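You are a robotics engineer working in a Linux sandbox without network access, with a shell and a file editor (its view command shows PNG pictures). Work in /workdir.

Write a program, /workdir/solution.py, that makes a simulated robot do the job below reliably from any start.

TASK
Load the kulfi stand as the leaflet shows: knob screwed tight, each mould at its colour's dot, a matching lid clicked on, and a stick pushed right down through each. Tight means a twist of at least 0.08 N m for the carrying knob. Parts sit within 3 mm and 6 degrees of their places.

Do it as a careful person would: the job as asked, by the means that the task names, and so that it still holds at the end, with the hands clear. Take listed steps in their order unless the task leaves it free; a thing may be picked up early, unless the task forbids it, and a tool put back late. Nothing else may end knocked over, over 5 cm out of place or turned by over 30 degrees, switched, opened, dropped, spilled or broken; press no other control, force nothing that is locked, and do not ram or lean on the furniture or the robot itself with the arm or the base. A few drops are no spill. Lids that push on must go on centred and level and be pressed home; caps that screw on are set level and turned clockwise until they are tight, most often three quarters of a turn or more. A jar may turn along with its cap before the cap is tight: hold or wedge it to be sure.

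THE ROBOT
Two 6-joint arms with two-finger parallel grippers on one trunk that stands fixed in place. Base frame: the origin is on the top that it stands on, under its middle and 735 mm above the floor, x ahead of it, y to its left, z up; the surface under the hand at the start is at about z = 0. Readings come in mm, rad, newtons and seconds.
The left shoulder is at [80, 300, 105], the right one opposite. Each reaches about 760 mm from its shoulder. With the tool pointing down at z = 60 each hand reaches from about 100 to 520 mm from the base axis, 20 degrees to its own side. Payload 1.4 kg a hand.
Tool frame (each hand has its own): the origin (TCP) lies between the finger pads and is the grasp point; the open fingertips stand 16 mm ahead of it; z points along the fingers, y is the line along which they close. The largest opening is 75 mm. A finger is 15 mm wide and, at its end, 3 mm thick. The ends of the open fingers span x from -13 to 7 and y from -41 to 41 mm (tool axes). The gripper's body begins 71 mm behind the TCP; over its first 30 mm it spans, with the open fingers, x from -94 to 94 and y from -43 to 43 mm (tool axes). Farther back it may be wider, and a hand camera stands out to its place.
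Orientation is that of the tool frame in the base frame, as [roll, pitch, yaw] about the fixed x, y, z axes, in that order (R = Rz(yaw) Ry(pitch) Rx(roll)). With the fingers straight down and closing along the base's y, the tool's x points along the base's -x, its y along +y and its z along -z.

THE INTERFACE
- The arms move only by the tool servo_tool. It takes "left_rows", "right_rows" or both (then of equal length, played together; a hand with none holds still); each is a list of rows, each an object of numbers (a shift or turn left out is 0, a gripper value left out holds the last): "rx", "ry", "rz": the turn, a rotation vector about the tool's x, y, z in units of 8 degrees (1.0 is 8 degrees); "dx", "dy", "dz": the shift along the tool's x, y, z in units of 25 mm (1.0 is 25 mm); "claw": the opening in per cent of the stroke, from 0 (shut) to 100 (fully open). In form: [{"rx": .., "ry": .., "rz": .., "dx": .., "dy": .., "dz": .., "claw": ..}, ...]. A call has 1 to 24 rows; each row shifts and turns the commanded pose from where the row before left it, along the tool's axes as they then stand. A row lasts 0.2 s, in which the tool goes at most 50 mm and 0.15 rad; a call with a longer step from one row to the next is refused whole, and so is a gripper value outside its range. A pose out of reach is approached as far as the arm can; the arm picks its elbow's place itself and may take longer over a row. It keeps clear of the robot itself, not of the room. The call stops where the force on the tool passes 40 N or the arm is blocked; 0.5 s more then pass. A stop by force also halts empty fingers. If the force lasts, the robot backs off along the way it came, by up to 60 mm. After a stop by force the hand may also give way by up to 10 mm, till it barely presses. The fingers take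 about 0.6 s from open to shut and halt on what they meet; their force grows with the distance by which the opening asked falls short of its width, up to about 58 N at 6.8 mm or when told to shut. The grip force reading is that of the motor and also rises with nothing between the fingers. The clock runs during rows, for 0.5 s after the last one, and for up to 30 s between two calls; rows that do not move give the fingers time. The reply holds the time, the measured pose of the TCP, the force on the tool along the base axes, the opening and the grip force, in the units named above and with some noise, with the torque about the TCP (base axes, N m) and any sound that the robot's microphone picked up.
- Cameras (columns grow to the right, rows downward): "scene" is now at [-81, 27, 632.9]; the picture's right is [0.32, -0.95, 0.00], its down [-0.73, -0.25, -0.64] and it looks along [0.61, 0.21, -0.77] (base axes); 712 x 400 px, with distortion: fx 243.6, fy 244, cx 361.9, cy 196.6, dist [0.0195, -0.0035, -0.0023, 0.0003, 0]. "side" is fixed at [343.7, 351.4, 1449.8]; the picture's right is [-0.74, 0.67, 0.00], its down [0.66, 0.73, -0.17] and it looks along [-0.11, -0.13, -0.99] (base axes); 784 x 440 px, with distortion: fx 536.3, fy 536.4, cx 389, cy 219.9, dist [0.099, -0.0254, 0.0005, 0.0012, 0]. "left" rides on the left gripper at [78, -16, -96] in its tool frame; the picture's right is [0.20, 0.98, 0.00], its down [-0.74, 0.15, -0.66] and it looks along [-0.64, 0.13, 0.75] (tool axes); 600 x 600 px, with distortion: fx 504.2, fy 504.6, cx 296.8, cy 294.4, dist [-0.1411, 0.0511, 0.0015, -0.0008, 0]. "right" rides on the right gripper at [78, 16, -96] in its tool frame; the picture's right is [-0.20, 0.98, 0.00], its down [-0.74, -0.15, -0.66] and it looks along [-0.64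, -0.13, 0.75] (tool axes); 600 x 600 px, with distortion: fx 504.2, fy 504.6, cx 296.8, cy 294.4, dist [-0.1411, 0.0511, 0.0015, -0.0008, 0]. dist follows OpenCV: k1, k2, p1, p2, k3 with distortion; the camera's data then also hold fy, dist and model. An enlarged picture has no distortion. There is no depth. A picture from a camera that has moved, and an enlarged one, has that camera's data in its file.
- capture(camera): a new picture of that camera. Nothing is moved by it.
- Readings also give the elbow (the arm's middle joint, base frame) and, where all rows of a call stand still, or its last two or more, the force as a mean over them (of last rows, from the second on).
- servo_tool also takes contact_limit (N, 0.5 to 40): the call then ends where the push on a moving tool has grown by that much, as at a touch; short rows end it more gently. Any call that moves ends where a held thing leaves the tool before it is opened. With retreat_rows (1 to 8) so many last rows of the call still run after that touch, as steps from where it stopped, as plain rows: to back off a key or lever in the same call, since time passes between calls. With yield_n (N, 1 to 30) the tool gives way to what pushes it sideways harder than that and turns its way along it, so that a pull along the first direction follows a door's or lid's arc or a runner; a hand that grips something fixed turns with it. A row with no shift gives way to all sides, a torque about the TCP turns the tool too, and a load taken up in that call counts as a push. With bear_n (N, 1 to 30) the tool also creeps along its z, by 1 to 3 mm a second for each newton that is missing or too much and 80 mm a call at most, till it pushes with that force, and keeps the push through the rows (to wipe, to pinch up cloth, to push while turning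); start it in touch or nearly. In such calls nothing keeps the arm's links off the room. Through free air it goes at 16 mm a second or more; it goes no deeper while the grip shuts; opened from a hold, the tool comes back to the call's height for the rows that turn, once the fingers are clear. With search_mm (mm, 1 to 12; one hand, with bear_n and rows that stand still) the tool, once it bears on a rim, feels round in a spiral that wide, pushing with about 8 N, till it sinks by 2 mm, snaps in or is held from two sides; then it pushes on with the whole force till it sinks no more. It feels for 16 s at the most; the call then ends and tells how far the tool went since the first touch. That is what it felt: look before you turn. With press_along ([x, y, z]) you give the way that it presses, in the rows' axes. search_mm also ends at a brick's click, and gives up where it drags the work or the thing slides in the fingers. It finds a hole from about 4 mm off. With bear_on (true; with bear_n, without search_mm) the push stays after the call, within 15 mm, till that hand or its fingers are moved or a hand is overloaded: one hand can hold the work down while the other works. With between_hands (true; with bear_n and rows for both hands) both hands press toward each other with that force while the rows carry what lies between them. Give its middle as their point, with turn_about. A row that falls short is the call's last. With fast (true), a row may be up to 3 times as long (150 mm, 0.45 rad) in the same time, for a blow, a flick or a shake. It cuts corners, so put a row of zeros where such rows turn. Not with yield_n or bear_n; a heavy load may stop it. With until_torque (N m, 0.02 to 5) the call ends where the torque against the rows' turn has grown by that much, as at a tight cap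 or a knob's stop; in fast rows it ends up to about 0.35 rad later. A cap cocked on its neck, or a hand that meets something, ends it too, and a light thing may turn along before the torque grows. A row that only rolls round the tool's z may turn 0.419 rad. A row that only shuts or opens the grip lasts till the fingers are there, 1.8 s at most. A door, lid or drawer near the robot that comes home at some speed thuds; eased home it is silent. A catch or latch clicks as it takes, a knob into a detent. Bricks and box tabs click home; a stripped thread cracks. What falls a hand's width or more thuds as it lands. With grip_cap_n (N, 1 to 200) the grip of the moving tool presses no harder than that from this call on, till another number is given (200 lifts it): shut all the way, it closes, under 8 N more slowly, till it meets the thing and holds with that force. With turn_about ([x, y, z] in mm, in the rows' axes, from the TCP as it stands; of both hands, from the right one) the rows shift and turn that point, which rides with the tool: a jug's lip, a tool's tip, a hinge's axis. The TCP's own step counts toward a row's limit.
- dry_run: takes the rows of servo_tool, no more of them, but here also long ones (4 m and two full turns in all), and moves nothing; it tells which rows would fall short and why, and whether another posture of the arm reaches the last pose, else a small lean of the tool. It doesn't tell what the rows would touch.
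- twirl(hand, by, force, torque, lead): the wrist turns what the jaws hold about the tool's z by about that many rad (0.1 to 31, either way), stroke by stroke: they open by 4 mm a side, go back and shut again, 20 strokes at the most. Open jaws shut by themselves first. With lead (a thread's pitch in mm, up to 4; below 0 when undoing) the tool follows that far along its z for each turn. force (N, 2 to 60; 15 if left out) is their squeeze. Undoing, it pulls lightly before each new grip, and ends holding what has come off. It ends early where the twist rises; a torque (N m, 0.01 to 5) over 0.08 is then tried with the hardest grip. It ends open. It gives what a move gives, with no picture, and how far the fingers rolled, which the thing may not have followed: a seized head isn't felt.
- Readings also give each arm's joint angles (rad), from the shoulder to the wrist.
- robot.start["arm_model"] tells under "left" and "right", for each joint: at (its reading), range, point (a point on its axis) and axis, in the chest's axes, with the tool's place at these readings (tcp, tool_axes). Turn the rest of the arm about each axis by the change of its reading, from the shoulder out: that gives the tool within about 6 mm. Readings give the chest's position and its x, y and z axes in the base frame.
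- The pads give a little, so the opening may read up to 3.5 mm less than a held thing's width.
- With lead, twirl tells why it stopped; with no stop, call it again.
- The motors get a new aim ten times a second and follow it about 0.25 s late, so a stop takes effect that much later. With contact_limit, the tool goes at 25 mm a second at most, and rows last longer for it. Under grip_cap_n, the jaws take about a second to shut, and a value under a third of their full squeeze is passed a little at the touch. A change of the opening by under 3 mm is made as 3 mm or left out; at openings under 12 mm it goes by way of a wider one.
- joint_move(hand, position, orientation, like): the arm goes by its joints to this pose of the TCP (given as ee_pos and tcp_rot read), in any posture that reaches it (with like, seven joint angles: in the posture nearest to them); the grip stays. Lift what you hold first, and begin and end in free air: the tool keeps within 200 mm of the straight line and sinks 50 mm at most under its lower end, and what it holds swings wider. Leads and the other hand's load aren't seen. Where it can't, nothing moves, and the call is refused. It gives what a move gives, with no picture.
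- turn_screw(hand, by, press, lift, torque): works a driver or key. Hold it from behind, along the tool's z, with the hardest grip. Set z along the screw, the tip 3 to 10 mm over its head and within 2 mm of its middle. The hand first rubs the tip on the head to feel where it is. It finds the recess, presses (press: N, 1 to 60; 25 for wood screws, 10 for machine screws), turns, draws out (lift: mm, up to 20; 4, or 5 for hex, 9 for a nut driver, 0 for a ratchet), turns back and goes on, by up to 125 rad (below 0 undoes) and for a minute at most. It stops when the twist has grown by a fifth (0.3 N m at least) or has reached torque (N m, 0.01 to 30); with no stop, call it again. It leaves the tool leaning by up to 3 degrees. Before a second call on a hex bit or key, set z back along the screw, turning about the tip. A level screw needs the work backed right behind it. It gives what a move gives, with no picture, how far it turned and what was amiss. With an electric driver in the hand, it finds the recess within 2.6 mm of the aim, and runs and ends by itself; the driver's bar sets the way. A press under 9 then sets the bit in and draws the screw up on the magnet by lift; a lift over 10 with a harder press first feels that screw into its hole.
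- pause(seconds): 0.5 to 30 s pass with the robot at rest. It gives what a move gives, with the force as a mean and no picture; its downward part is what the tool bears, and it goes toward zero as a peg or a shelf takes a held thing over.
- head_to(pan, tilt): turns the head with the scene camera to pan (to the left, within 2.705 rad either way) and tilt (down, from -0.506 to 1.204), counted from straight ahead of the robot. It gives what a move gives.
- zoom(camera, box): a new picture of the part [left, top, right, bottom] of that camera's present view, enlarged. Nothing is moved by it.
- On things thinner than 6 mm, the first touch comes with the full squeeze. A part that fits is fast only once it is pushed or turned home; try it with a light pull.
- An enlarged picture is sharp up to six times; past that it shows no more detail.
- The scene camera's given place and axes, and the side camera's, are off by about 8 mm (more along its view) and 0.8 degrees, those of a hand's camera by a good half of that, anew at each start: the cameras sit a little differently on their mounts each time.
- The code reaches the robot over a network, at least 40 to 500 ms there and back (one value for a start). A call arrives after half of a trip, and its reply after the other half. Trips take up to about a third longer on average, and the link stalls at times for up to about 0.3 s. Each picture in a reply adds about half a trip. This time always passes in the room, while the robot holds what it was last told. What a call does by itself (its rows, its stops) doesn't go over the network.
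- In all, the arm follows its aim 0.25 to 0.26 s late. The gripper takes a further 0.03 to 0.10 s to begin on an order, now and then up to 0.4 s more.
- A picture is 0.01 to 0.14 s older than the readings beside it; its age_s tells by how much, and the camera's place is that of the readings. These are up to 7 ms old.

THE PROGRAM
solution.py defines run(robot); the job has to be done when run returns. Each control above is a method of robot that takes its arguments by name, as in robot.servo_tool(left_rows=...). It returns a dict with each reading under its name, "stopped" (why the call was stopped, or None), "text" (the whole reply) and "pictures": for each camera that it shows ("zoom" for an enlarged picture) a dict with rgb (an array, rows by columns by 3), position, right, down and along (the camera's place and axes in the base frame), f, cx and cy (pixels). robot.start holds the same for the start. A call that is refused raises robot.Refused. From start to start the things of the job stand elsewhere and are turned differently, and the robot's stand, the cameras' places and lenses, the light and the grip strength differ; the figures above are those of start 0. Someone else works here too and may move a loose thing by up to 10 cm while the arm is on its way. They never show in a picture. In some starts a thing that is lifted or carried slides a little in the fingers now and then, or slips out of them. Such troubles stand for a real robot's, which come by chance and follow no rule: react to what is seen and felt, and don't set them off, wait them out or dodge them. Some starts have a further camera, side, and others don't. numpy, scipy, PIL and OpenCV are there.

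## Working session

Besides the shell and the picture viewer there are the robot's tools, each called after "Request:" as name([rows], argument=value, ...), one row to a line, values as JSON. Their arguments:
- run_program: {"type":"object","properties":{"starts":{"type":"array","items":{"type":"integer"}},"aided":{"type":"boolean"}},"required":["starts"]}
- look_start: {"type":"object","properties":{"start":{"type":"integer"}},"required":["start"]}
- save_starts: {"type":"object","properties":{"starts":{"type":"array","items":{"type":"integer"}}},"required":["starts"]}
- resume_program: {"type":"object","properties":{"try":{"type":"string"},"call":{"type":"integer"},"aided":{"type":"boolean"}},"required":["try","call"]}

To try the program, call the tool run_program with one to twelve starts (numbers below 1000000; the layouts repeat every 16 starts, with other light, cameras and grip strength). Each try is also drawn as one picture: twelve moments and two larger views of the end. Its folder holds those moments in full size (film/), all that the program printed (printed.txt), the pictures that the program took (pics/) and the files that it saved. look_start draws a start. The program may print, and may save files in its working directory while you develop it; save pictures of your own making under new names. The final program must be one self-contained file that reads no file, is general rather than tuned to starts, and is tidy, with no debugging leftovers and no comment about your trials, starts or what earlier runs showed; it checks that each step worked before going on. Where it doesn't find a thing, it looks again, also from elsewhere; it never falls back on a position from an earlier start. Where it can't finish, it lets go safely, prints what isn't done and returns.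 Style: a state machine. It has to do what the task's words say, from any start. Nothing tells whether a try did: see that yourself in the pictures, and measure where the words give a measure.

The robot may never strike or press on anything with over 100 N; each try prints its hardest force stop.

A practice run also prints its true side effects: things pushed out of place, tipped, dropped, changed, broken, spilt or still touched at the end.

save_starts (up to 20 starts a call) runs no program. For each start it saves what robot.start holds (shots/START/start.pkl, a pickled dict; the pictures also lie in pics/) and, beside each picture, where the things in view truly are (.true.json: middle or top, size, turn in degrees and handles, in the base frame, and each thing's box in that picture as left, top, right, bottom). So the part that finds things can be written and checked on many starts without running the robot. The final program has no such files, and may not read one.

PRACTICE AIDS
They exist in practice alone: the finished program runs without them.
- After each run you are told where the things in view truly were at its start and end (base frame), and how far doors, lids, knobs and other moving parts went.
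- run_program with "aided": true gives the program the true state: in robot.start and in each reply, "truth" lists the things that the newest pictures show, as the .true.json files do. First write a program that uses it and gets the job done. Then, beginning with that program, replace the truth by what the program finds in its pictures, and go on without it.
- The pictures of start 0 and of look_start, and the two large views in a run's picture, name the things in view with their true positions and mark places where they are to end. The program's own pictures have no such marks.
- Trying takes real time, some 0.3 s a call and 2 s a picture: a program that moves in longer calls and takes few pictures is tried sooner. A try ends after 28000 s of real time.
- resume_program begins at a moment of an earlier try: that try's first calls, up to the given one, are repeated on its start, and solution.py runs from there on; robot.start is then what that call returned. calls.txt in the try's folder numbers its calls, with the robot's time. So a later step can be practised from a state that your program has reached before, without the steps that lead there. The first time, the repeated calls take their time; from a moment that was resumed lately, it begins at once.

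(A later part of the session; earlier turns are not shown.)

```bash
cd /workdir && sed -n 140,420p runs/026_start38/log.txt | grep -vE "servo|fingers|calib n" | cut -c1-160 | head -150
```

```text
77|108 see green mould True sup 0.87 [234.08 510.45  12.65] lean 1.49 d [1.63 0.82 1.17]
77|108 see green mould False sup 0.42 [234.91 507.32  11.66] lean 1.11 d [ 1.92 -1.79  0.19]
77|108 see discover green mould 3 sup 0.68 [232.48 509.52  11.48] lean 1.48
77|108 see orange mould True sup 0.7 [158.27 428.57  12.37] lean 1.42 d [-0.01 -0.06  0.06]
77|108 see orange mould True sup 0.73 [158.85 430.1   13.06] lean 0.92 d [0.33 0.83 0.76]
77|108 see orange mould False sup 0.44 [159.11 427.28  11.92] lean 1.49 d [ 0.95 -1.47 -0.39]
77|108 see discover orange mould 2 sup 0.71 [158.31 428.65  12.31] lean 1.37
77|108 see orange mould True sup 0.68 [159.21 510.62  12.43] lean 0.14 d [ 0.12 -0.16  0.14]
77|108 see orange mould False sup 0.0 [159.01 510.77  12.29] lean 0.04 d [0. 0. 0.]
77|108 see discover orange mould 1 sup 0.69 [159.01 510.77  12.29] lean 0.04
77|108 see orange mould True sup 0.7 [156.69 516.74   8.24] lean 1.01 d [ 0.07 -0.34  0.19]
77|108 see orange mould False sup 0.0 [156.5  517.03   8.05] lean 1.09 d [ 0.  0. -0.]
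77|108 see discover orange mould 1 sup 0.65 [156.5  517.03   8.05] lean 1.09
77|108 see orange lid False sup 0.21 [168.85 199.15  -0.57] lean 0.04 d [ 0.92 -3.28 -0.11]
77|108 see orange lid False sup 0.21 [166.99 201.82  -0.26] lean 0.1 d [-0.93 -0.59  0.2 ]
77|108 see orange lid False sup 0.49 [167.84 202.41  -0.48] lean 0.19 d [-0.07 -0.   -0.02]
77|108 see orange lid False sup 0.42 [167.78 202.5   -0.36] lean 0.14 d [-0.14  0.09  0.11]
77|108 see orange lid False sup 0.42 [167.61 202.41  -0.43] lean 0.13 d [-0.31 -0.    0.03]
77|108 see discover orange lid 0 sup 0.51 [167.92 202.41  -0.47] lean 0.15
77|108 see stick True sup 0.97 [ 313.21 -337.84   11.97] lean 0.77 d [-3.29 -2.4   0.37]
77|108 see stick True sup 0.98 [ 316.34 -337.65   11.11] lean 0.81 d [-1.04 -2.24 -0.5 ]
77|108 see stick True sup 0.99 [ 316.86 -335.79   10.74] lean 0.63 d [-0.62 -0.83 -0.87]
77|108 see stick True sup 0.98 [ 317.14 -335.06   11.54] lean 0.44 d [-0.04  0.03 -0.06]
77|108 see stick True sup 0.99 [ 317.09 -335.09   11.53] lean 0.45 d [-0.1  -0.   -0.07]
77|108 see discover stick 4 sup 0.99 [ 317.17 -335.05   11.6 ] lean 0.4
77|108 see stick True sup 0.95 [ 293.07 -288.     11.85] lean 0.77 d [-3.48 -2.6   0.22]
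77|108 see stick True sup 0.99 [ 296.59 -286.73   10.78] lean 0.81 d [-1.05 -1.86 -0.85]
77|108 see stick True sup 0.89 [ 296.26 -285.11   10.31] lean 0.57 d [-1.13 -0.54 -1.32]
77|108 see stick True sup 0.97 [ 297.17 -284.91   11.62] lean 0.43 d [-0.01  0.05 -0.01]
77|108 see stick True sup 0.98 [ 297.14 -284.91   11.6 ] lean 0.44 d [-0.06  0.04 -0.03]
77|108 see discover stick 4 sup 0.98 [ 297.18 -284.94   11.63] lean 0.41
77|108 see stick True sup 0.88 [ 247.81 -335.08   11.66] lean 0.29 d [ 1.14  0.18 -0.  ]
77|108 see stick True sup 0.92 [ 243.85 -339.59   11.22] lean 0.8 d [-2.4  -3.97 -0.45]
77|108 see stick True sup 0.97 [ 246.43 -335.6    11.  ] lean 0.48 d [-0.78 -0.66 -0.66]
77|108 see stick True sup 0.95 [ 246.99 -335.22   11.62] lean 0.38 d [-0.02  0.   -0.04]
77|108 see stick True sup 0.97 [ 246.94 -335.24   11.6 ] lean 0.39 d [-0.08 -0.01 -0.06]
77|108 see discover stick 4 sup 0.95 [ 247.   -335.2    11.66] lean 0.36
77|108 see stick True sup 0.81 [ 176.73 -329.27   12.53] lean 0.65 d [1.87 4.04 0.01]
77|108 see stick True sup 0.9 [ 173.53 -337.71   12.51] lean 0.49 d [-1.41 -4.24 -0.01]
77|108 see stick True sup 0.9 [ 175.   -333.39   12.52] lean 0.62 d [ 0.07 -0.11  0.01]
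77|108 see stick True sup 0.92 [ 174.88 -333.47   12.51] lean 0.61 d [-0.01 -0.14 -0.01]
77|108 see discover stick 3 sup 0.91 [ 174.95 -333.28   12.52] lean 0.61
77|108 see stick False sup 0.32 [446.32 153.97  11.93] lean 0.79 d [-3.66  3.99 -0.07]
77|108 see stick False sup 0.22 [462.98 153.52  12.  ] lean 0.1 d [ 0.89 -0.47  0.  ]
77|108 see stick True sup 0.75 [ 228.12 -287.69   11.04] lean 0.21 d [-1.37  0.03 -0.91]
77|108 see stick True sup 0.75 [ 223.89 -290.53   12.04] lean 0.82 d [-4.95 -2.96  0.08]
77|108 see stick True sup 0.93 [ 223.94 -287.38   12.1 ] lean 0.05 d [-5.68  0.26  0.14]
77|108 see stick True sup 0.94 [ 225.86 -283.98   12.19] lean 0.12 d [-3.83  3.51  0.23]
77|108 see stick True sup 0.94 [ 225.76 -284.03   12.17] lean 0.08 d [-3.91  3.51  0.21]
77|108 see discover stick 4 sup 0.8 [ 229.73 -287.64   11.95] lean 0.07
77|108 see stick True sup 0.91 [ 310.03 -334.27   13.92] lean 0.97 d [ 3.28 -6.87  1.91]
77|108 see stick False sup 0.37 [ 307.54 -330.     12.03] lean 0.49 d [-0.12 -2.13  0.02]
77|108 see stick False sup 0.05 [ 307.52 -327.37   12.  ] lean 0.07 d [-0.25 -0.02 -0.  ]
77|108 see stick True sup 0.81 [ 312.13 -330.94   12.  ] lean 0.04 d [ 4.46 -3.58 -0.  ]
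77|108 see stick True sup 0.8 [ 312.07 -330.96   12.  ] lean 0.03 d [ 4.39 -3.59 -0.  ]
77|108 see stick True sup 0.73 [ 226.63 -279.3    11.81] lean 0.13 d [ 5.99  0.1  -0.28]
77|108 see stick True sup 0.52 [ 221.37 -281.53   12.06] lean 0.83 d [ 1.28 -2.64 -0.04]
77|108 see stick True sup 0.94 [ 225.22 -285.17   10.99] lean 0.49 d [ 4.37 -6.08 -1.1 ]
77|108 see stick True sup 0.94 [ 225.28 -283.47   12.47] lean 0.33 d [ 4.81 -4.22  0.38]
77|108 see stick True sup 0.94 [ 225.16 -283.52   12.44] lean 0.3 d [ 4.72 -4.22  0.35]
77|108 see discover stick 1 sup 0.7 [ 220.58 -279.41   12.09] lean 0.13
77|108 see stick True sup 0.93 [ 291.5  -286.91   12.86] lean 0.88 d [ 1.21  1.73 -0.57]
77|108 see stick True sup 0.94 [ 290.37 -288.86   13.08] lean 1.51 d [ 0.58  0.19 -0.36]
77|108 see stick True sup 0.93 [ 290.5  -290.27   12.71] lean 1.45 d [ 0.36 -0.96 -0.73]
77|108 see stick True sup 0.93 [ 294.06 -283.07   13.07] lean 0.79 d [ 3.8   4.85 -0.35]
77|108 see stick True sup 0.95 [ 294.02 -283.1    13.05] lean 0.77 d [ 3.74  4.85 -0.38]
77|108 see discover stick 1 sup 0.92 [ 289.67 -289.06   13.44] lean 1.63
77|108 see stick True sup 0.51 [ 241.27 -330.29   11.97] lean 0.27 d [ 4.31 -4.99 -0.03]
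77|108 see stick False sup 0.42 [ 241.89 -330.09   12.02] lean 0.2 d [ 4.56 -4.52  0.02]
77|108 see stick True sup 0.76 [ 241.63 -329.84   11.98] lean 0.23 d [ 4.58 -4.56 -0.02]
77|108 see stick True sup 0.76 [ 241.58 -329.85   11.98] lean 0.23 d [ 4.52 -4.57 -0.02]
77|108 see orange mould False sup 0.16 [107.17 247.25  23.52] lean 92.15 d [-0.13  7.72 -1.16]
77|108 see orange mould False sup 0.14 [106.26 246.93  24.26] lean 92.07 d [-1.3   7.03 -0.35]
77|108 see orange mould False sup 0.17 [107.89 239.82  24.48] lean 92.09 d [-0.08 -0.64 -0.15]
77|108 see orange mould False sup 0.16 [107.62 239.35  24.4 ] lean 92.08 d [-0.19 -0.9  -0.22]
77|108 see discover orange mould 0 sup 0.5 [108.23 240.81  24.59] lean 92.04
77|108 see green mould False sup 0.11 [322.51 247.54  15.2 ] lean 81.15 d [-0.35 -1.17 -0.26]
77|108 see green mould False sup 0.14 [322.95 245.47  15.32] lean 81.06 d [ 0.36 -1.85 -0.08]
77|108 see green mould False sup 0.09 [322.67 248.63  15.59] lean 81.12 d [-0.37 -0.83  0.15]
77|108 see green mould False sup 0.09 [322.94 250.08  15.07] lean 81.16 d [-0.04  0.89 -0.4 ]
77|108 see green mould False sup 0.24 [322.69 248.88  15.25] lean 81.14 d [-0.29 -0.32 -0.21]
77|108 see green mould False sup 0.24 [322.63 248.66  15.23] lean 81.15 d [-0.32 -0.4  -0.23]
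77|108 see discover green mould 0 sup 0.53 [323.06 249.55  15.45] lean 81.13
77|108 see orange mould False sup 0.16 [167.01 295.76  16.8 ] lean 84.37 d [-0.15  7.5  -0.74]
77|108 see orange mould False sup 0.16 [172.29 286.59  17.49] lean 84.02 d [ 4.41 -1.62  0.22]
77|108 see orange mould False sup 0.16 [173.13 286.6   17.48] lean 83.9 d [ 4.61 -1.56  0.31]
77|108 see discover orange mould 0 sup 0.52 [168.09 288.21  17.46] lean 84.27
77|108 see orange mould False sup 0.15 [165.29 297.71  19.25] lean 84.25 d [-0.48  7.55 -0.9 ]
77|108 see orange mould False sup 0.09 [168.14 290.83  20.22] lean 84.15 d [0.02 0.75 0.14]
77|108 see orange mould False sup 0.1 [167.8  291.14  20.24] lean 84.17 d [-0.15  1.06  0.15]
77|108 see discover orange mould 0 sup 0.53 [166.68 290.14  20.06] lean 84.13
77|108 see orange mould False sup 0.15 [153.87 297.1   17.86] lean 82.56 d [-0.48  7.82 -1.03]
77|108 see orange mould False sup 0.12 [153.99 289.52  18.9 ] lean 82.82 d [-0.75  0.15 -0.19]
77|108 see orange mould False sup 0.11 [155.03 289.31  18.77] lean 82.63 d [-0.55 -0.17 -0.18]
77|108 see discover orange mould 0 sup 0.56 [154.33 289.26  18.8 ] lean 82.45
77|108 see orange mould False sup 0.12 [190.66 605.56  12.97] lean 81.21 d [ 6.29 -0.94 -0.56]
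77|108 see orange mould False sup 0.04 [181.38 608.44  13.52] lean 81.16 d [0.05 0.04 0.03]
77|108 see discover orange mould 0 sup 0.5 [183.95 606.77  13.5 ] lean 81.17
77|108 see orange mould False sup 0.08 [ 90.81 562.65  18.2 ] lean 84.03 d [-0.7   0.19  0.22]
77|108 see orange mould False sup 0.13 [ 89.29 559.79  18.65] lean 84.02 d [-1.41  0.83  0.68]
77|108 see orange mould False sup 0.0 [ 90.41 557.3   18.18] lean 84.18 d [0.03 0.18 0.09]
77|108 see discover orange mould 0 sup 0.62 [ 90.94 560.19  18.09] lean 84.18
77|108 see orange mould False sup 0.18 [ 79.46 540.62  16.14] lean 84.72 d [-1.53 -1.09 -0.38]
77|108 see orange mould False sup 0.11 [ 82.44 544.59  16.3 ] lean 84.78 d [ 2.74 -4.29 -0.26]
77|108 see orange mould False sup 0.03 [ 83.4  534.72  16.34] lean 84.62 d [-0.02 -0.19 -0.1 ]
77|108 see discover orange mould 0 sup 0.57 [ 80.61 543.28  16.43] lean 84.61
77|108 see orange lid True sup 0.87 [168.48 205.37  12.7 ] lean 29.0 d [ 1.18 -0.36 -0.83]
77|108 see orange lid True sup 0.93 [167.17 205.33  13.19] lean 28.87 d [-0.19 -0.38 -0.33]
77|108 see orange lid True sup 0.78 [167.49 205.62  13.62] lean 28.52 d [-0.05 -0.05  0.13]
77|108 see orange lid True sup 0.78 [167.47 205.59  13.64] lean 28.56 d [-0.08 -0.08  0.15]
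77|108 see discover orange lid 3 sup 0.78 [167.55 205.66  13.49] lean 28.5
77|108 see stick True sup 0.45 [296.73 399.51  43.96] lean 88.97 d [-0.01 -0.28 -0.15]
77|108 see stick True sup 0.52 [296.74 400.37  44.1 ] lean 88.97 d [-0.  0. -0.]
77|108 see stick True sup 0.45 [296.74 400.26  44.12] lean 88.99 d [ 0.   -0.08  0.  ]
77|108 see stick True sup 0.46 [162.51 400.37  45.28] lean 89.97 d [ 0.   -0.14 -0.06]
77|108 see stick True sup 0.53 [162.5  399.67  45.34] lean 89.97 d [-0. -0.  0.]
77|108 see stick True sup 0.44 [162.5  399.66  45.3 ] lean 89.96 d [-0.   -0.04 -0.04]
77|108 see stick True sup 0.46 [286.23 396.54  47.49] lean 91.86 d [-0.02 -0.27 -0.12]
77|108 see stick True sup 0.53 [286.3  398.1   47.49] lean 91.89 d [ 0.01  0.11 -0.15]
77|108 see stick True sup 0.44 [286.29 397.94  47.59] lean 91.87 d [-0.   -0.05 -0.03]
77|108 see stick True sup 0.45 [179.22 401.67  43.52] lean 87.86 d [ 0.   -0.36 -0.18]
77|108 see stick True sup 0.53 [179.17 400.79  43.72] lean 87.86 d [-0.   -0.01  0.02]
77|108 see stick True sup 0.44 [179.17 400.74  43.69] lean 87.86 d [-0.   -0.08 -0.01]
77|108 see stick True sup 0.52 [219.48 402.18  44.94] lean 90.16 d [-0.01  2.47  0.61]
77|108 see stick True sup 0.48 [219.49 400.38  44.3 ] lean 90.38 d [-0.   -0.25 -0.26]
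77|108 see stick True sup 0.46 [219.49 400.14  44.64] lean 90.24 d [0.   0.04 0.23]
77|108 see stick True sup 0.48 [219.49 400.06  44.65] lean 90.26 d [0.   0.01 0.21]
77|108 see stick True sup 0.55 [216.05 394.91  45.85] lean 88.96 d [ 0.04 -1.54 -0.39]
77|108 see stick True sup 0.48 [216.05 398.78  46.16] lean 88.83 d [0.01 0.24 0.05]
77|108 see stick True sup 0.45 [216.52 398.74  46.69] lean 88.79 d [0.5  1.11 0.62]
77|108 see stick True sup 0.48 [216.03 398.69  46.65] lean 88.79 d [0.01 1.09 0.59]
77|108 see stick False sup 0.24 [220.63 527.54  44.69] lean 87.75 d [2.04 3.78 0.44]
77|108 see stick True sup 0.53 [219.59 525.57  44.3 ] lean 87.73 d [-0.04 -0.05  0.06]
77|108 part green lid [306.05 153.46   8.31] lean 0.0 err None
77|108 part orange lid [314.87 338.14  20.59] lean 0.0 err [-2.13  3.14 -0.41]
77|108 part pink lid [235.75 337.71  21.34] lean 0.0 err None
77|108 part green lid [269.49 243.2   21.39] lean 0.0 err [-2.51  2.2   0.39]
77|108 part pink lid [161.77 337.57  20.7 ] lean 0.69 err [ 2.77  2.57 -0.3 ]
77|108 part green mould [312.17 428.44  56.12] lean 0.0 err [-0.83  3.44 -0.88]
77|108 part pink mould [236.17 427.91  57.17] lean 0.0 err [-1.83  2.91  0.17]
77|108 part pink mould [311.2  508.78  56.92] lean 0.0 err [-1.8   3.78 -0.08]
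77|108 part knob [321.13 -18.59  28.48] lean 0.0 err [-1.87  1.41 -0.52]
77|108 part green mould [234.65 513.25  53.86] lean 1.39 err [-3.35  8.25 -3.14]
77|108 part orange mould [159.52 428.55  58.65] lean 1.51 err [-3.48  3.55  1.65]
77|108 part stick [ 316.55 -335.46   69.78] lean 2.98 err [-1.45 -0.46 -0.22]
77|108 part stick [ 298.41 -285.7    66.22] lean 0.92 err [ 0.41 -0.7  -3.78]
77|108 part stick [ 246.78 -334.95   67.61] lean 0.39 err [-1.22  0.05 -2.39]
77|108 part stick [ 174.86 -333.28   73.2 ] lean 0.7 err [-3.14  1.72  3.2 ]
77|108 part stick [ 231.31 -288.89   68.01] lean 0.2 err [ 3.31 -3.89 -1.99]
77|108 part orange lid [167.28 201.3   21.5 ] lean 29.06 err None
```

```bash
cd /workdir && awk -F'|' '$1>=77 && $1<=185' runs/026_start38/log.txt | grep -E "discover.* [2-9] sup|STATE|part |servo" | cut -c1-110 | tail -90
```

```text
77|108 part green mould [312.17 428.44  56.12] lean 0.0 err [-0.83  3.44 -0.88]
77|108 part pink mould [236.17 427.91  57.17] lean 0.0 err [-1.83  2.91  0.17]
77|108 part pink mould [311.2  508.78  56.92] lean 0.0 err [-1.8   3.78 -0.08]
77|108 part knob [321.13 -18.59  28.48] lean 0.0 err [-1.87  1.41 -0.52]
77|108 part green mould [234.65 513.25  53.86] lean 1.39 err [-3.35  8.25 -3.14]
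77|108 part orange mould [159.52 428.55  58.65] lean 1.51 err [-3.48  3.55  1.65]
77|108 part stick [ 316.55 -335.46   69.78] lean 2.98 err [-1.45 -0.46 -0.22]
77|108 part stick [ 298.41 -285.7    66.22] lean 0.92 err [ 0.41 -0.7  -3.78]
77|108 part stick [ 246.78 -334.95   67.61] lean 0.39 err [-1.22  0.05 -2.39]
77|108 part stick [ 174.86 -333.28   73.2 ] lean 0.7 err [-3.14  1.72  3.2 ]
77|108 part stick [ 231.31 -288.89   68.01] lean 0.2 err [ 3.31 -3.89 -1.99]
77|108 part orange lid [167.28 201.3   21.5 ] lean 29.06 err None
77|108 STATE search rss 297 peak 331 cpu 66
78|141    servo r 12  [248.4, -428.5, 209.9] F [-1.7, 2.0, -1.9] T [0.04, -0.02, 0.08] o 75.2 0.0  
83|160    servo l 6  [125.8, 496.8, 177.5] F [0.9, -3.6, -2.8] T [-0.04, 0.1, 0.08] o 75.2 0.1  
85|162    servo l 8  [148.6, 471.9, 172.0] F [0.1, 0.7, 1.9] T [-0.03, -0.04, -0.04] o 75.2 0.0  
87|164    servo l 8  [176.7, 474.9, 173.0] F [-2.4, -1.1, -2.1] T [0.0, -0.06, -0.07] o 75.2 0.0  
88|164 see discover orange mould 3 sup 0.75 [159.01 507.23  13.44] lean 1.81
89|179    servo l 12  [228.3, 419.6, 201.8] F [-0.2, 1.1, -1.1] T [0.03, 0.02, 0.03] o 75.2 0.0  
90|181    servo r 7  [206.8, -252.8, 181.9] F [3.2, 0.4, 4.4] T [0.06, -0.03, 0.06] o 75.2 0.0  
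92|183    servo r 8  [192.1, -279.4, 182.3] F [3.3, -0.1, 4.7] T [-0.01, -0.02, 0.02] o 75.2 0.0  
94|185    servo r 8  [206.1, -302.4, 180.0] F [-0.1, 2.1, -2.1] T [-0.03, 0.02, -0.09] o 75.2 0.0  
96|207    servo r 15  [274.3, -264.0, 181.2] F [-2.6, -1.0, -2.2] T [0.0, 0.07, 0.08] o 75.2 0.1  
98|210    servo r 8  [269.3, -283.8, 182.8] F [-3.1, -0.7, -4.3] T [0.01, -0.08, -0.13] o 75.2 0.1  
100|212    servo r 8  [275.2, -309.1, 179.4] F [-3.8, 1.3, -5.5] T [0.06, -0.1, -0.06] o 75.2 0.1  
102|239    servo r 5  [163.5, -269.4, 149.7] F [2.2, 1.9, 2.3] T [-0.02, -0.04, -0.15] o 75.2 0.1  
104|240    servo r 1  [160.7, -270.7, 147.5] F [1.0, 1.8, 0.7] T [-0.01, -0.01, 0.01] o 75.2 0.0  
106|241    servo r 1  [160.8, -270.7, 147.4] F [0.6, 0.9, 1.6] T [0.01, 0.01, -0.06] o 75.2 0.1  
108|258    servo r 15  [246.9, -431.6, 209.7] F [-1.5, 3.2, -1.6] T [0.05, 0.01, 0.02] o 75.2 0.0  
109|260    servo l 5  [132.9, 465.3, 175.6] F [2.5, 0.7, 2.8] T [0.09, -0.09, 0.06] o 75.2 0.0  
111|262    servo l 6  [124.5, 429.5, 172.9] F [-2.0, 1.9, 0.2] T [-0.04, -0.05, -0.05] o 75.2 0.0  
113|264    servo l 10  [171.2, 463.0, 174.3] F [-2.3, -4.6, -6.4] T [0.05, 0.0, 0.01] o 75.2 0.0  
115|281    servo l 18  [254.4, 482.6, 173.6] F [-1.7, -1.9, -4.2] T [-0.01, -0.01, 0.03] o 75.2 0.0  
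117|284    servo l 8  [276.4, 440.5, 176.4] F [-0.1, 1.5, 0.6] T [-0.09, 0.02, -0.1] o 75.2 0.1  
119|286    servo l 6  [315.0, 451.3, 195.2] F [-6.3, -3.4, -6.1] T [-0.01, -0.16, -0.07] o 75.2 0.0  
121|299    servo l 15  [157.9, 324.1, 138.1] F [2.0, 3.5, 3.2] T [-0.05, -0.05, -0.07] o 75.2 0.1  
123|301    servo l 5  [153.7, 336.4, 179.7] F [0.7, 1.5, -3.3] T [-0.06, -0.04, -0.06] o 75.2 0.0  
124|303    servo l 10  [165.3, 322.7, 181.4] F [-0.6, 1.0, 2.4] T [-0.08, 0.08, -0.13] o 75.2 0.0  
125|304    servo l 3  [154.5, 313.7, 138.2] F [0.5, -0.1, 3.2] T [-0.01, 0.08, -0.03] o 75.2 0.1  
127|306    servo l 4  [163.8, 321.9, 135.7] F [-3.1, -4.5, -5.3] T [0.06, 0.15, 0.07] o 75.2 0.0  
129|322    servo l 16  [266.0, 360.6, 174.4] F [-1.4, -0.6, -2.4] T [0.02, 0.03, 0.01] o 75.2 0.0  
131|324    servo l 8  [261.9, 309.3, 175.7] F [0.0, 0.9, -2.2] T [-0.02, -0.02, -0.06] o 75.2 0.0  
133|326    servo l 8  [288.8, 273.7, 172.1] F [-3.4, 1.1, -4.6] T [-0.05, -0.08, -0.09] o 75.2 0.1  
135|342    servo l 23  [162.9, 208.5, 140.7] F [0.1, 0.3, -0.5] T [0.04, -0.08, 0.01] o 75.2 0.0  
137|344    servo l 8  [134.4, 190.9, 171.2] F [1.9, 1.2, -4.7] T [-0.15, 0.01, -0.1] o 75.2 0.0  
139|346    servo l 8  [125.0, 171.7, 140.9] F [-0.2, -1.0, 0.5] T [0.04, 0.08, -0.08] o 75.2 0.1  
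141|351    servo l 11  [294.4, 228.9, 174.4] F [-6.2, 1.0, -5.1] T [0.04, -0.08, 0.04] o 75.2 0.1  
143|353    servo l 8  [262.7, 189.2, 175.5] F [4.7, -1.8, 5.4] T [0.05, 0.15, -0.05] o 75.2 0.1  
145|356    servo l 8  [266.7, 144.7, 173.8] F [1.2, 0.6, -0.4] T [-0.05, 0.02, -0.03] o 75.2 0.1  
147|368    servo l 11  [229.5, 419.0, 205.7] F [2.3, 2.2, 4.2] T [-0.13, 0.05, -0.09] o 75.2 0.0  
148|372    servo r 18  [132.6, -20.7, 183.1] F [0.3, -0.9, -0.9] T [0.01, -0.02, 0.07] o 75.2 0.1  
150|373    servo r 1  [124.8, -22.1, 178.2] F [1.7, 4.3, 3.9] T [-0.06, 0.05, -0.1] o 75.2 0.0  
152|375    servo r 8  [174.6, -21.7, 180.4] F [0.6, 2.2, 2.1] T [-0.03, -0.05, -0.08] o 75.2 0.1  
154|382    servo r 18  [249.7, 32.5, 179.6] F [-3.8, -6.0, -4.0] T [0.02, 0.06, 0.04] o 75.2 0.0  
156|384    servo r 8  [274.4, -11.5, 180.0] F [0.7, 3.1, 1.2] T [-0.07, -0.01, -0.11] o 75.2 0.2  
158|387    servo r 8  [319.3, -31.4, 181.7] F [2.7, 1.7, 3.0] T [-0.03, 0.01, -0.07] o 75.2 0.0  
160|397    servo r 13  [84.6, -130.5, 183.3] F [1.8, 0.8, 1.9] T [0.02, 0.04, 0.05] o 75.2 0.1  
162|399    servo r 8  [117.0, -173.2, 181.6] F [-3.6, -0.9, -1.4] T [-0.18, 0.05, -0.12] o 75.2 0.1  
164|402    servo r 8  [168.2, -185.8, 178.4] F [-1.5, 0.5, -1.7] T [-0.03, -0.03, -0.08] o 75.2 0.0  
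166|414    servo r 19  [258.2, -106.1, 180.1] F [-0.6, -1.7, -2.7] T [0.03, 0.07, 0.07] o 75.2 0.1  
168|416    servo r 8  [277.8, -147.0, 179.6] F [-3.9, -3.0, -4.6] T [0.05, -0.06, 0.02] o 75.2 0.0  
170|419    servo r 8  [307.4, -189.0, 180.8] F [-5.5, -0.7, -5.0] T [0.03, -0.05, -0.07] o 75.2 0.0  
172|433    servo r 24  [199.2, -408.2, 181.0] F [3.7, -0.1, 3.3] T [0.01, 0.01, -0.03] o 75.2 0.1  
173|434    servo r 4  [175.8, -427.0, 180.6] F [1.8, 0.6, 1.0] T [-0.04, -0.06, 0.0] o 75.2 0.1  
175|437    servo r 8  [129.9, -409.7, 182.5] F [1.3, 0.1, 2.1] T [0.05, 0.02, -0.04] o 75.2 0.0  
177|439    servo r 8  [110.0, -451.3, 178.4] F [0.5, 0.8, 0.2] T [-0.06, -0.02, -0.06] o 75.2 0.0  
179|451    servo r 11  [315.4, -393.8, 182.7] F [-6.9, 0.1, -6.7] T [0.01, -0.06, 0.13] o 75.2 0.0  
181|453    servo r 8  [275.8, -425.6, 181.5] F [3.0, -1.2, 2.6] T [0.0, 0.03, -0.01] o 75.2 0.0  
183|455    servo r 8  [257.9, -471.8, 181.0] F [0.2, 1.2, -2.1] T [0.0, -0.05, -0.11] o 75.2 0.1  
184|455 part green lid [306.05 153.46   8.31] lean 0.0 err None
184|455 part orange lid [314.87 338.14  20.59] lean 0.0 err [-2.13  3.14 -0.41]
184|455 part pink lid [235.75 337.71  21.34] lean 0.0 err None
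184|455 part green lid [269.49 243.2   21.39] lean 0.0 err [-2.51  2.2   0.39]
184|455 part pink lid [161.77 337.57  20.7 ] lean 0.69 err [ 2.77  2.57 -0.3 ]
184|455 part green mould [312.17 428.44  56.12] lean 0.0 err [-0.83  3.44 -0.88]
184|455 part pink mould [236.17 427.91  57.17] lean 0.0 err [-1.83  2.91  0.17]
184|455 part pink mould [311.2  508.78  56.92] lean 0.0 err [-1.8   3.78 -0.08]
184|455 part knob [321.13 -18.59  28.48] lean 0.0 err [-1.87  1.41 -0.52]
184|455 part green mould [234.65 513.25  53.86] lean 1.39 err [-3.35  8.25 -3.14]
184|455 part orange mould [159.52 428.55  58.65] lean 1.51 err [-3.48  3.55  1.65]
184|455 part stick [ 316.55 -335.46   69.78] lean 2.98 err [-1.45 -0.46 -0.22]
184|455 part stick [ 298.41 -285.7    66.22] lean 0.92 err [ 0.41 -0.7  -3.78]
184|455 part stick [ 246.78 -334.95   67.61] lean 0.39 err [-1.22  0.05 -2.39]
184|455 part stick [ 174.86 -333.28   73.2 ] lean 0.7 err [-3.14  1.72  3.2 ]
184|455 part stick [ 231.31 -288.89   68.01] lean 0.2 err [ 3.31 -3.89 -1.99]
184|455 part orange lid [167.28 201.3   21.5 ] lean 29.06 err None
184|455 part orange mould [160.28 507.97  58.4 ] lean 1.8 err [-2.72  2.97  1.4 ]
184|455 STATE choose rss 336 peak 451 cpu 252
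184|455 STATE fetch rss 336 peak 451 cpu 252
185|467    servo r 13  [380.3, -137.8, 137.6] F [-5.5, -2.6, -3.4] T [0.06, -0.05, 0.03] o 46.0 0.2  
```

```bash
cd /workdir && cat src/h_hand.py
```

```text
# ---------------------------------------------------------------- taking and setting down

@dataclass
class Grip:
    """How a part is taken: the point of its axis at height comes to the point pad of the tool."""

    height: float
    pad: tuple
    width: float
    play: float         # how much wider the fingers are opened
    force: float
    hover: float        # how far above it the hand first looks
    lift: float
    tilt: float = 0.0   # degrees between the fingers and the part's axis
    cost: float = 0.0

    @property
    def hold(self):
        axes = tool_frame(0, self.tilt * DEG).T
        return Pose(self.pad - axes[:, 2] * self.height, axes)


AWKWARD = 200           # the least cost of a grip that serves to pick a part up, but not to fit it
STEEPEST = 62           # the greatest tilt of a grip with which a part can be stood up


def grips(usual, tilts, waists, depths):
    """The usual grip at its tilts, and then grips for a fallen part at each (height, width) of waists."""
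    found = [replace(usual, tilt=tilt, cost=8 * rank) for rank, tilt in enumerate(tilts)]
    for (rank, (height, width)), depth, play, side, tilt in product(
            enumerate(waists), depths, (usual.play, 8), (1, -1),
            (8, 25, 35, 42, 48, 54, 60, 75, 90, 105, 120, 135, 150, 170)):
        regrips = (tilt > STEEPEST) + (tilt > 140)
        cost = (AWKWARD + 25 * rank + 8 * (depth - depths[0]) + 6 * min(usual.play - play, 10)
                + (300 * regrips or max(tilt - 40, 0)))
        found.append(replace(usual, height=height, width=width, pad=(0, 0, depth), play=play, tilt=side * tilt, cost=cost))
    return sorted(found, key=lambda grip: grip.cost)


GRIPS = {
    KNOB: grips(Grip(19.5, (0, 0, 0), 28.7, 17, 30, 45, 30), (0,), [(25, 28.7), (8, 16)], (4, 11)),
    MOULD: grips(Grip(81, (-2, 0, 0), 41.6, 16, 30, 40, 50), (20, 25, 15),
                 [(81, 41.6), (60, 40), (40, 36), (18, 31)], (0, 7)),
    LID: grips(Grip(7.5, (0.5, 0, 12.5), 49, 14, 40, 40, 35), (12, 18, 6, 24, 0), [(7, 49)], (7, 12.5)),
    STICK: grips(Grip(96, (-2, 0, 0), 7, 33, 50, 36, 45), (20, 23, 17),
                 [(90, 7), (106, 7), (74, 7), (58, 7)], (6, 13, 15))}
SPINS = turn(np.outer(np.arange(0, 360, 7.5) * DEG, UP))


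def tool_for(hold, pose):
    """The TCP and tool axes that bring a part with this hold to this pose."""
    frame = pose.frame @ hold.frame.T
    return pose.origin - frame @ hold.origin, frame


def over(tcp, frame, rise):
    """The tool pose from which the fingers come down by rise without moving along their closing line."""
    closing = frame[..., 1]
    return tcp + unit(UP - closing * closing[..., 2:] + 1e-9) * rise, frame


class Hands:
    """Takes parts and sets them down, with a look before and after each step."""

    def __init__(self, room, eyes):
        self.room, self.eyes, self.right = room, eyes, eyes.arms[1]

    def rate(self, arm, part, tcp, frames, rise, opening, ignore, floor):
        """A cost for coming down on each tool pose from rise above it; infinite where it can't be done.

        After setbacks with the part the costs are shaken, so that the next try goes another way.
        """
        cost = arm.random.uniform(0, 40 * min(part.setbacks, 3), len(tcp))
        postures, slack = arm.postures(*over(tcp, frames, rise * np.array([0, 0.3, 0.65, 1])[:, None, None]))
        slack = slack.min(0)
        free = np.where(slack > -np.inf, 14.0, -np.inf)
        for q in postures:
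            able = free > -5
            if able.any():
                free[able] = np.minimum(free[able], arm.clearance(q[able], opening, ignore, False, floor))
        cost += np.interp(free, [-5, 1, 14], [900, 65, 0]) + np.interp(slack, [-0.1, 0, 0.12], [180, 30, 0])
        cost += arm.effort(postures[-1], arm.posture) / 60 + np.abs(postures[0][:, 5]) * 8
        return np.where(free > -5, cost, np.inf)

    def plan_grip(self, arm, part, pose, limit=np.inf):
        """The cost of taking the part from a pose, the best grip, and the part's pose spun to suit it."""
        best, poses = (limit, None, pose), [pose]
        if part.shape is STICK and fallen(pose):
            poses.append(flipped(STICK, pose))
        on_table = pose.world(part.shape.hull)[:, 2].min() < BOARD / 2
        for grip, pose in product(GRIPS[part.shape], poses):
            point, frames = pose.at(grip.height), pose.frame @ SPINS @ grip.hold.frame.T
            cost = grip.cost + 200 * np.abs(frames[:, 2, 1])
            spins = np.flatnonzero((cost < best[0]) & (frames[:, 2, 2] < -0.5) & (np.abs(frames[:, 2, 1]) < 0.65))
            if not len(spins):
                continue
            frames, opening, floor = frames[spins], grip.width + grip.play, 0.0 if on_table and point[2] < 45 else BOARD
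            tcp = point - frames @ grip.pad
            cost = cost[spins] + self.rate(arm, part, tcp, frames, grip.hover, opening, [part], floor)
            if cost.min() < best[0]:
                cost += 3 * (12 - arm.sight(tcp, frames, point, [part])).clip(0, 15)
                if floor == 0:
                    tips = tcp[:, None] + np.array([[0, 1, 0], [0, -1, 0]]) * (opening / 2 + 2) @ frames.transpose(0, 2, 1)
                    cost += 6 * (10 - self.room.elbow_room(tips).min(1).clip(0, 10))
            if cost.min() < best[0]:
                best = cost.min(), grip, Pose(pose.origin, pose.frame @ SPINS[spins[cost.argmin()]])
        return best

    def glance(self, arm, part, radius, spread, view=None):
        """Measure a part afresh with the hand camera; returns whether it was seen."""
        shape = part.shape
        view = view or arm.look(part.pose.world(shape.middle), 2 * max(shape.radius, shape.height / 2.4) + 2 * radius + 25)
        pose = self.eyes.measure(view, part, radius, spread, (0, -5, 5) if spread[1] > 3 else (0,))
        if pose:
            part.pose = aligned(pose, part.pose.frame)
        return pose is not None

    def sight(self, arm, part, radius, spread):
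        if not self.glance(arm, part, radius, spread):
            if part.ring is None:
                part.lose()
            raise Trouble(f"the {part} is not seen where it was")

    def glance_fitted(self, arm, part):
        """Measure a part in the stand against the stand; returns whether it was seen."""
        view = self.eyes.register(arm, part.pose.at(part.shape.height - 12))
        return self.glance(arm, part, 4, (2, 1.5, 1 * DEG) if part.done else (3, 4, 2 * DEG), view)

    def take(self, arm, part, lift=True):
        for _ in range(8):
            cost, grip, expected = self.plan_grip(arm, part, part.pose)
            LOG('plan_grip', str(part), 'cost', cost, grip and (grip.height, grip.pad[2], grip.tilt, grip.play))  #dev
            if grip is None:
                raise Trouble(f"the {arm.hand} hand cannot get at the {part}")
            part.pose = expected
            arm.travel(arm.postures(*over(*tool_for(grip.hold, expected), grip.hover))[0], grip.width + grip.play)
            self.sight(arm, part, 20, self.eyes.resting(part, 6))
            if gap(part.pose.origin, expected.origin) < 8 and arm.allows(*tool_for(grip.hold, part.pose)):
                break
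        arm.settle(*over(*tool_for(grip.hold, part.pose), grip.hover * 0.7), within=2)
        arm.creep(*tool_for(grip.hold, part.pose))
        self.sight(arm, part, 4, self.eyes.resting(part, 2))
        tcp, frame = tool_for(grip.hold, part.pose)
        LOG('take off', (tcp - arm.pose[0]) @ frame)  #dev
        if np.linalg.norm(tcp - arm.pose[0]) > 9:
            raise Trouble(f"the hand was stopped short of the {part}")
        arm.settle(tcp, frame, within=1)
        self.grasp(arm, part, grip)
        if lift:
            part.ring = None
            arm.creep(tcp + (part.pose.axis if lean(part.pose.axis) < 30 * DEG else UP) * grip.lift, frame)
            self.inspect(arm)

    def grasp(self, arm, part, grip):
        tool = Pose(*arm.pose)
        arm.jaws(0, grip_cap_n=grip.force)
        if not 0.8 * grip.width - 2.5 < arm.opening < 2 * part.shape.radius + 3:
            arm.jaws(grip.width + grip.play)
            raise Trouble(f"the fingers did not close on the {part}")
        arm.load, arm.grip = part, grip
        arm.hold = Pose(tool.local(part.pose.origin), tool.frame.T @ part.pose.frame)
        arm.hold.origin[1] -= arm.hold.at(grip.height)[1]

    def inspect(self, arm, view=None):
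        """Measure how the part lies in the fingers; it may have slid down or swung in them."""
        part, tool = arm.load, Pose(*arm.pose)
        shape, expected, best = part.shape, part.pose, None
        view = view or arm.look(expected.world(shape.middle), 2 * max(shape.radius, shape.height / 2.4) + 40)
        spread = (1.0, 2.5, 1.5 * DEG) if shape is STICK else (3, 3, 4 * DEG)
        for swung in (0, -10, 10, -20, 20, -32, 32, -45, 45):
            if best is None or best.support < 0.6:
                pivot, rotation = expected.at(arm.grip.height), turn(tool.frame[:, 1] * swung * DEG)
                part.pose = Pose(pivot + rotation @ (expected.origin - pivot), rotation @ expected.frame)
                pose = self.eyes.measure(view, part, 3, spread, np.arange(-12, 28, 2))
                best = pose if pose and (best is None or pose.support > best.support + 0.05) else best
        part.pose = aligned(best, expected.frame) if best else expected
        if best is None:
            raise Trouble(f"the {part} is not seen in the fingers")
        arm.hold = Pose(tool.local(part.pose.origin), tool.frame.T @ part.pose.frame)
        LOG('hold', arm.hold.at(arm.grip.height), arm.hold.axis / DEG)  #dev

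    def plan_bring(self, arm, target, hover, ignore):
        """The cost of bringing the held part down on a pose, and the posture at hover above it."""
        frames = target.frame @ SPINS @ arm.hold.frame.T
        tcp = target.origin - frames @ arm.hold.origin
        cost = self.rate(arm, arm.load, tcp, frames, hover, arm.grip.width + 12, ignore, 0.0)
        for rise in (hover, 0):
            point = target.at(max(rise * 0.7, arm.load.shape.height - 12))
            cost += 2.5 * (18 - arm.sight(tcp + UP * rise, frames, point, [STAND, *ignore])).clip(0, 25)
        cost += 400 * np.abs(frames[:, 2, 1])
        return cost.min(), arm.postures(tcp[cost.argmin()] + UP * hover, frames[cost.argmin()])[0]

    def aim(self, arm, target):
        """The tool pose that brings the held part to the target without spinning it."""
        return tool_for(arm.hold, aligned(target, arm.load.pose.frame))

    def enter(self, arm, ring, mouth, supports):
        """Centre the held part by sight at mouth above its seat and dip it in, until it is seen to be inside."""
        part, room, dips = arm.load, self.room, 0
        arm.settle(*self.aim(arm, room.seat(part.shape, ring).raised(mouth + 3)), within=2.5)
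        for attempt in range(16):
            view = self.eyes.register(arm, part.pose.at(min(part.shape.height / 2, 25)))
            self.inspect(arm, view)
            if part.shape is STICK:
                self.glance(arm, supports[-1], 4, (2, 1.5, 1 * DEG), view)
            seat = room.seat(part.shape, ring)
            aside, above = gap(seat.origin, part.pose.origin), seat.local(part.pose.origin)[2]
            LOG('centre', dips, seat.local(part.pose.origin), lean(part.pose.axis) / DEG)  #dev
            if dips and above < mouth - 3.5 and aside < 4.5:
                part.ring = ring
                return
            if dips:
                arm.ease_off(-UP)
            if dips == 1 and aside < 2 or dips == 0 and aside < 0.7 + 0.1 * attempt:
                arm.creep(*self.aim(arm, seat.raised(mouth - 8)))
                dips += 1
            elif dips:
                arm.slide(arm.pose[0] + UP * (mouth + 5 - above), arm.pose[1])
                dips = 0
            else:
                arm.nudge(*self.aim(arm, seat.raised(mouth + 3)))
        raise Trouble(f"the {part} did not go in")

    def twist(self, arm, arc, weight):
        """Turn the held knob clockwise as far as the wrist goes; returns whether it resisted twice running.

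        The hand aims weight mm too low, which holds the stand down.
        """
        stuck = False
        if weight:
            arm.slide(arm.pose[0] - UP * weight, arm.pose[1])
        while (angle := min(arm.reading[5] + 100 * DEG, 170 * DEG)) > 12 * DEG:
            tcp, frame = arm.pose
            stopped = arm.slide(tcp - UP * (angle / (2 * np.pi) + 0.3), turn(-UP * angle) @ frame,
                                arc=arc, until_torque=0.2)
            LOG('stroke', angle_between(frame, arm.pose[1]) / DEG, angle / DEG)  #dev
            if not stopped:
                break
            if stuck and angle_between(frame, arm.pose[1]) < 10 * DEG:
                return True
            stuck, arc = True, 0.05
        if weight:
            arm.ease_off(-UP)
        return False

    def wind_back(self, arm):
        """Let go of the knob, turn the hand back and take hold again."""
        knob, grip, arm.load = arm.load, arm.grip, None
        arm.jaws(grip.width + grip.play)
        tcp, frame = arm.pose
        arm.slide(tcp, turn(UP * min(85 * DEG - arm.reading[5], 170 * DEG)) @ frame, arc=0.14)
        if not self.glance_fitted(arm, knob):
            raise Trouble("the knob is not seen on the stud")
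        arm.settle(knob.pose.at(grip.height), swing(arm.pose[1][:, 2], -self.room.stand.axis) @ arm.pose[1])
        self.grasp(arm, knob, grip)

    def get_clear(self, arm):
        """Raise the hand over everything; it keeps hold of a part that is not in its place yet."""
        arm.check_load(wait=True)
        if arm.load and arm.load.ring is not None:
            arm.ease_off(-UP)
            self.let_go(arm, 5)
        tcp, frame = arm.pose
        heights = np.arange(tcp[2] + 5, 190, 5)[:, None]
        heights = heights[arm.postures(tcp * [1, 1, 0] + UP * heights, frame)[1] > -np.inf]
        if len(heights):
            arm.creep(tcp * [1, 1, 0] + UP * heights.max(), frame)

    def let_go(self, arm, rise):
        """Open the fingers and draw the hand up off the part."""
        arm.load = None
        arm.jaws(arm.opening + 13)
        tcp, frame = arm.pose
        arm.creep(tcp + UP * rise, frame)

    def lower(self, arm, target):
        """Bring the held part down until it rests, and let go of it."""
        if arm.creep(*self.aim(arm, target)) > 4:
            arm.ease_off(-UP)
        self.let_go(arm, arm.grip.hover)

    def plan_rest(self, arm, place):
        """How best to put the held part on the table: upright if the hold allows, else for a better grip."""
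        part, shape = arm.load, arm.load.shape
        for tilt in {KNOB: (0, 72, 180), MOULD: (0, 83.5), LID: (0, 25, 88, 180), STICK: (90,)}[shape]:
            best = 1500, None, None
            for azimuth in np.arange(0, 360, 30 if tilt % 180 else 360) * DEG:
                frame = turn(heading(azimuth) * tilt * DEG)
                way = Pose(place - frame @ shape.middle, frame)
                way = way.raised(-way.world(np.vstack([shape.hull, shape.points]))[:, 2].min())
                cost, posture = self.plan_bring(arm, way, 20, [])
                if tilt > 45 and cost < best[0]:
                    cost += min(self.plan_grip(taker, part, way, best[0] - cost)[0] for taker in {arm, self.right})
                best = min(best, (cost, way, posture), key=lambda plan: plan[0])
            if best[1]:
                LOG('plan_rest', tilt, best[0])  #dev
                return best[1:]
        return None, None

    def set_down(self, arm, place):
        part = arm.load
        target, posture = self.plan_rest(arm, place)
        if target is None:
            self.abandon(arm, place)
            raise Trouble(f"the {part} could not be set down properly")
        arm.travel(posture)
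        self.inspect(arm)
        arm.settle(*self.aim(arm, target.raised(6)), within=1.5)
        self.lower(arm, target.raised(-0.5))
        if lean(target.axis) < 45 * DEG:
            part.pose = aligned(upright(part.pose.origin), part.pose.frame)
        self.sight(arm, part, 8, (6, 5, 3 * DEG))

    def abandon(self, arm, place):
        """Put a part down by feel alone, when it is not known how it lies in the fingers."""
        part = arm.load
        lowest = part.pose.world(part.shape.hull)[:, 2].min()
        tcp, frame = arm.pose
        azimuth = np.arctan2(*(place - arm.chain.base)[1::-1])
        axes = tool_frame(azimuth, max(lean(-frame[:, 2]), 10 * DEG))
        arm.travel(arm.postures(place + UP * (tcp[2] - lowest + 40), axes)[0])
        arm.creep(place + UP * 20, axes, touch=16)
        arm.ease_off(-UP)
        self.let_go(arm, 40)
        part.lose()
```

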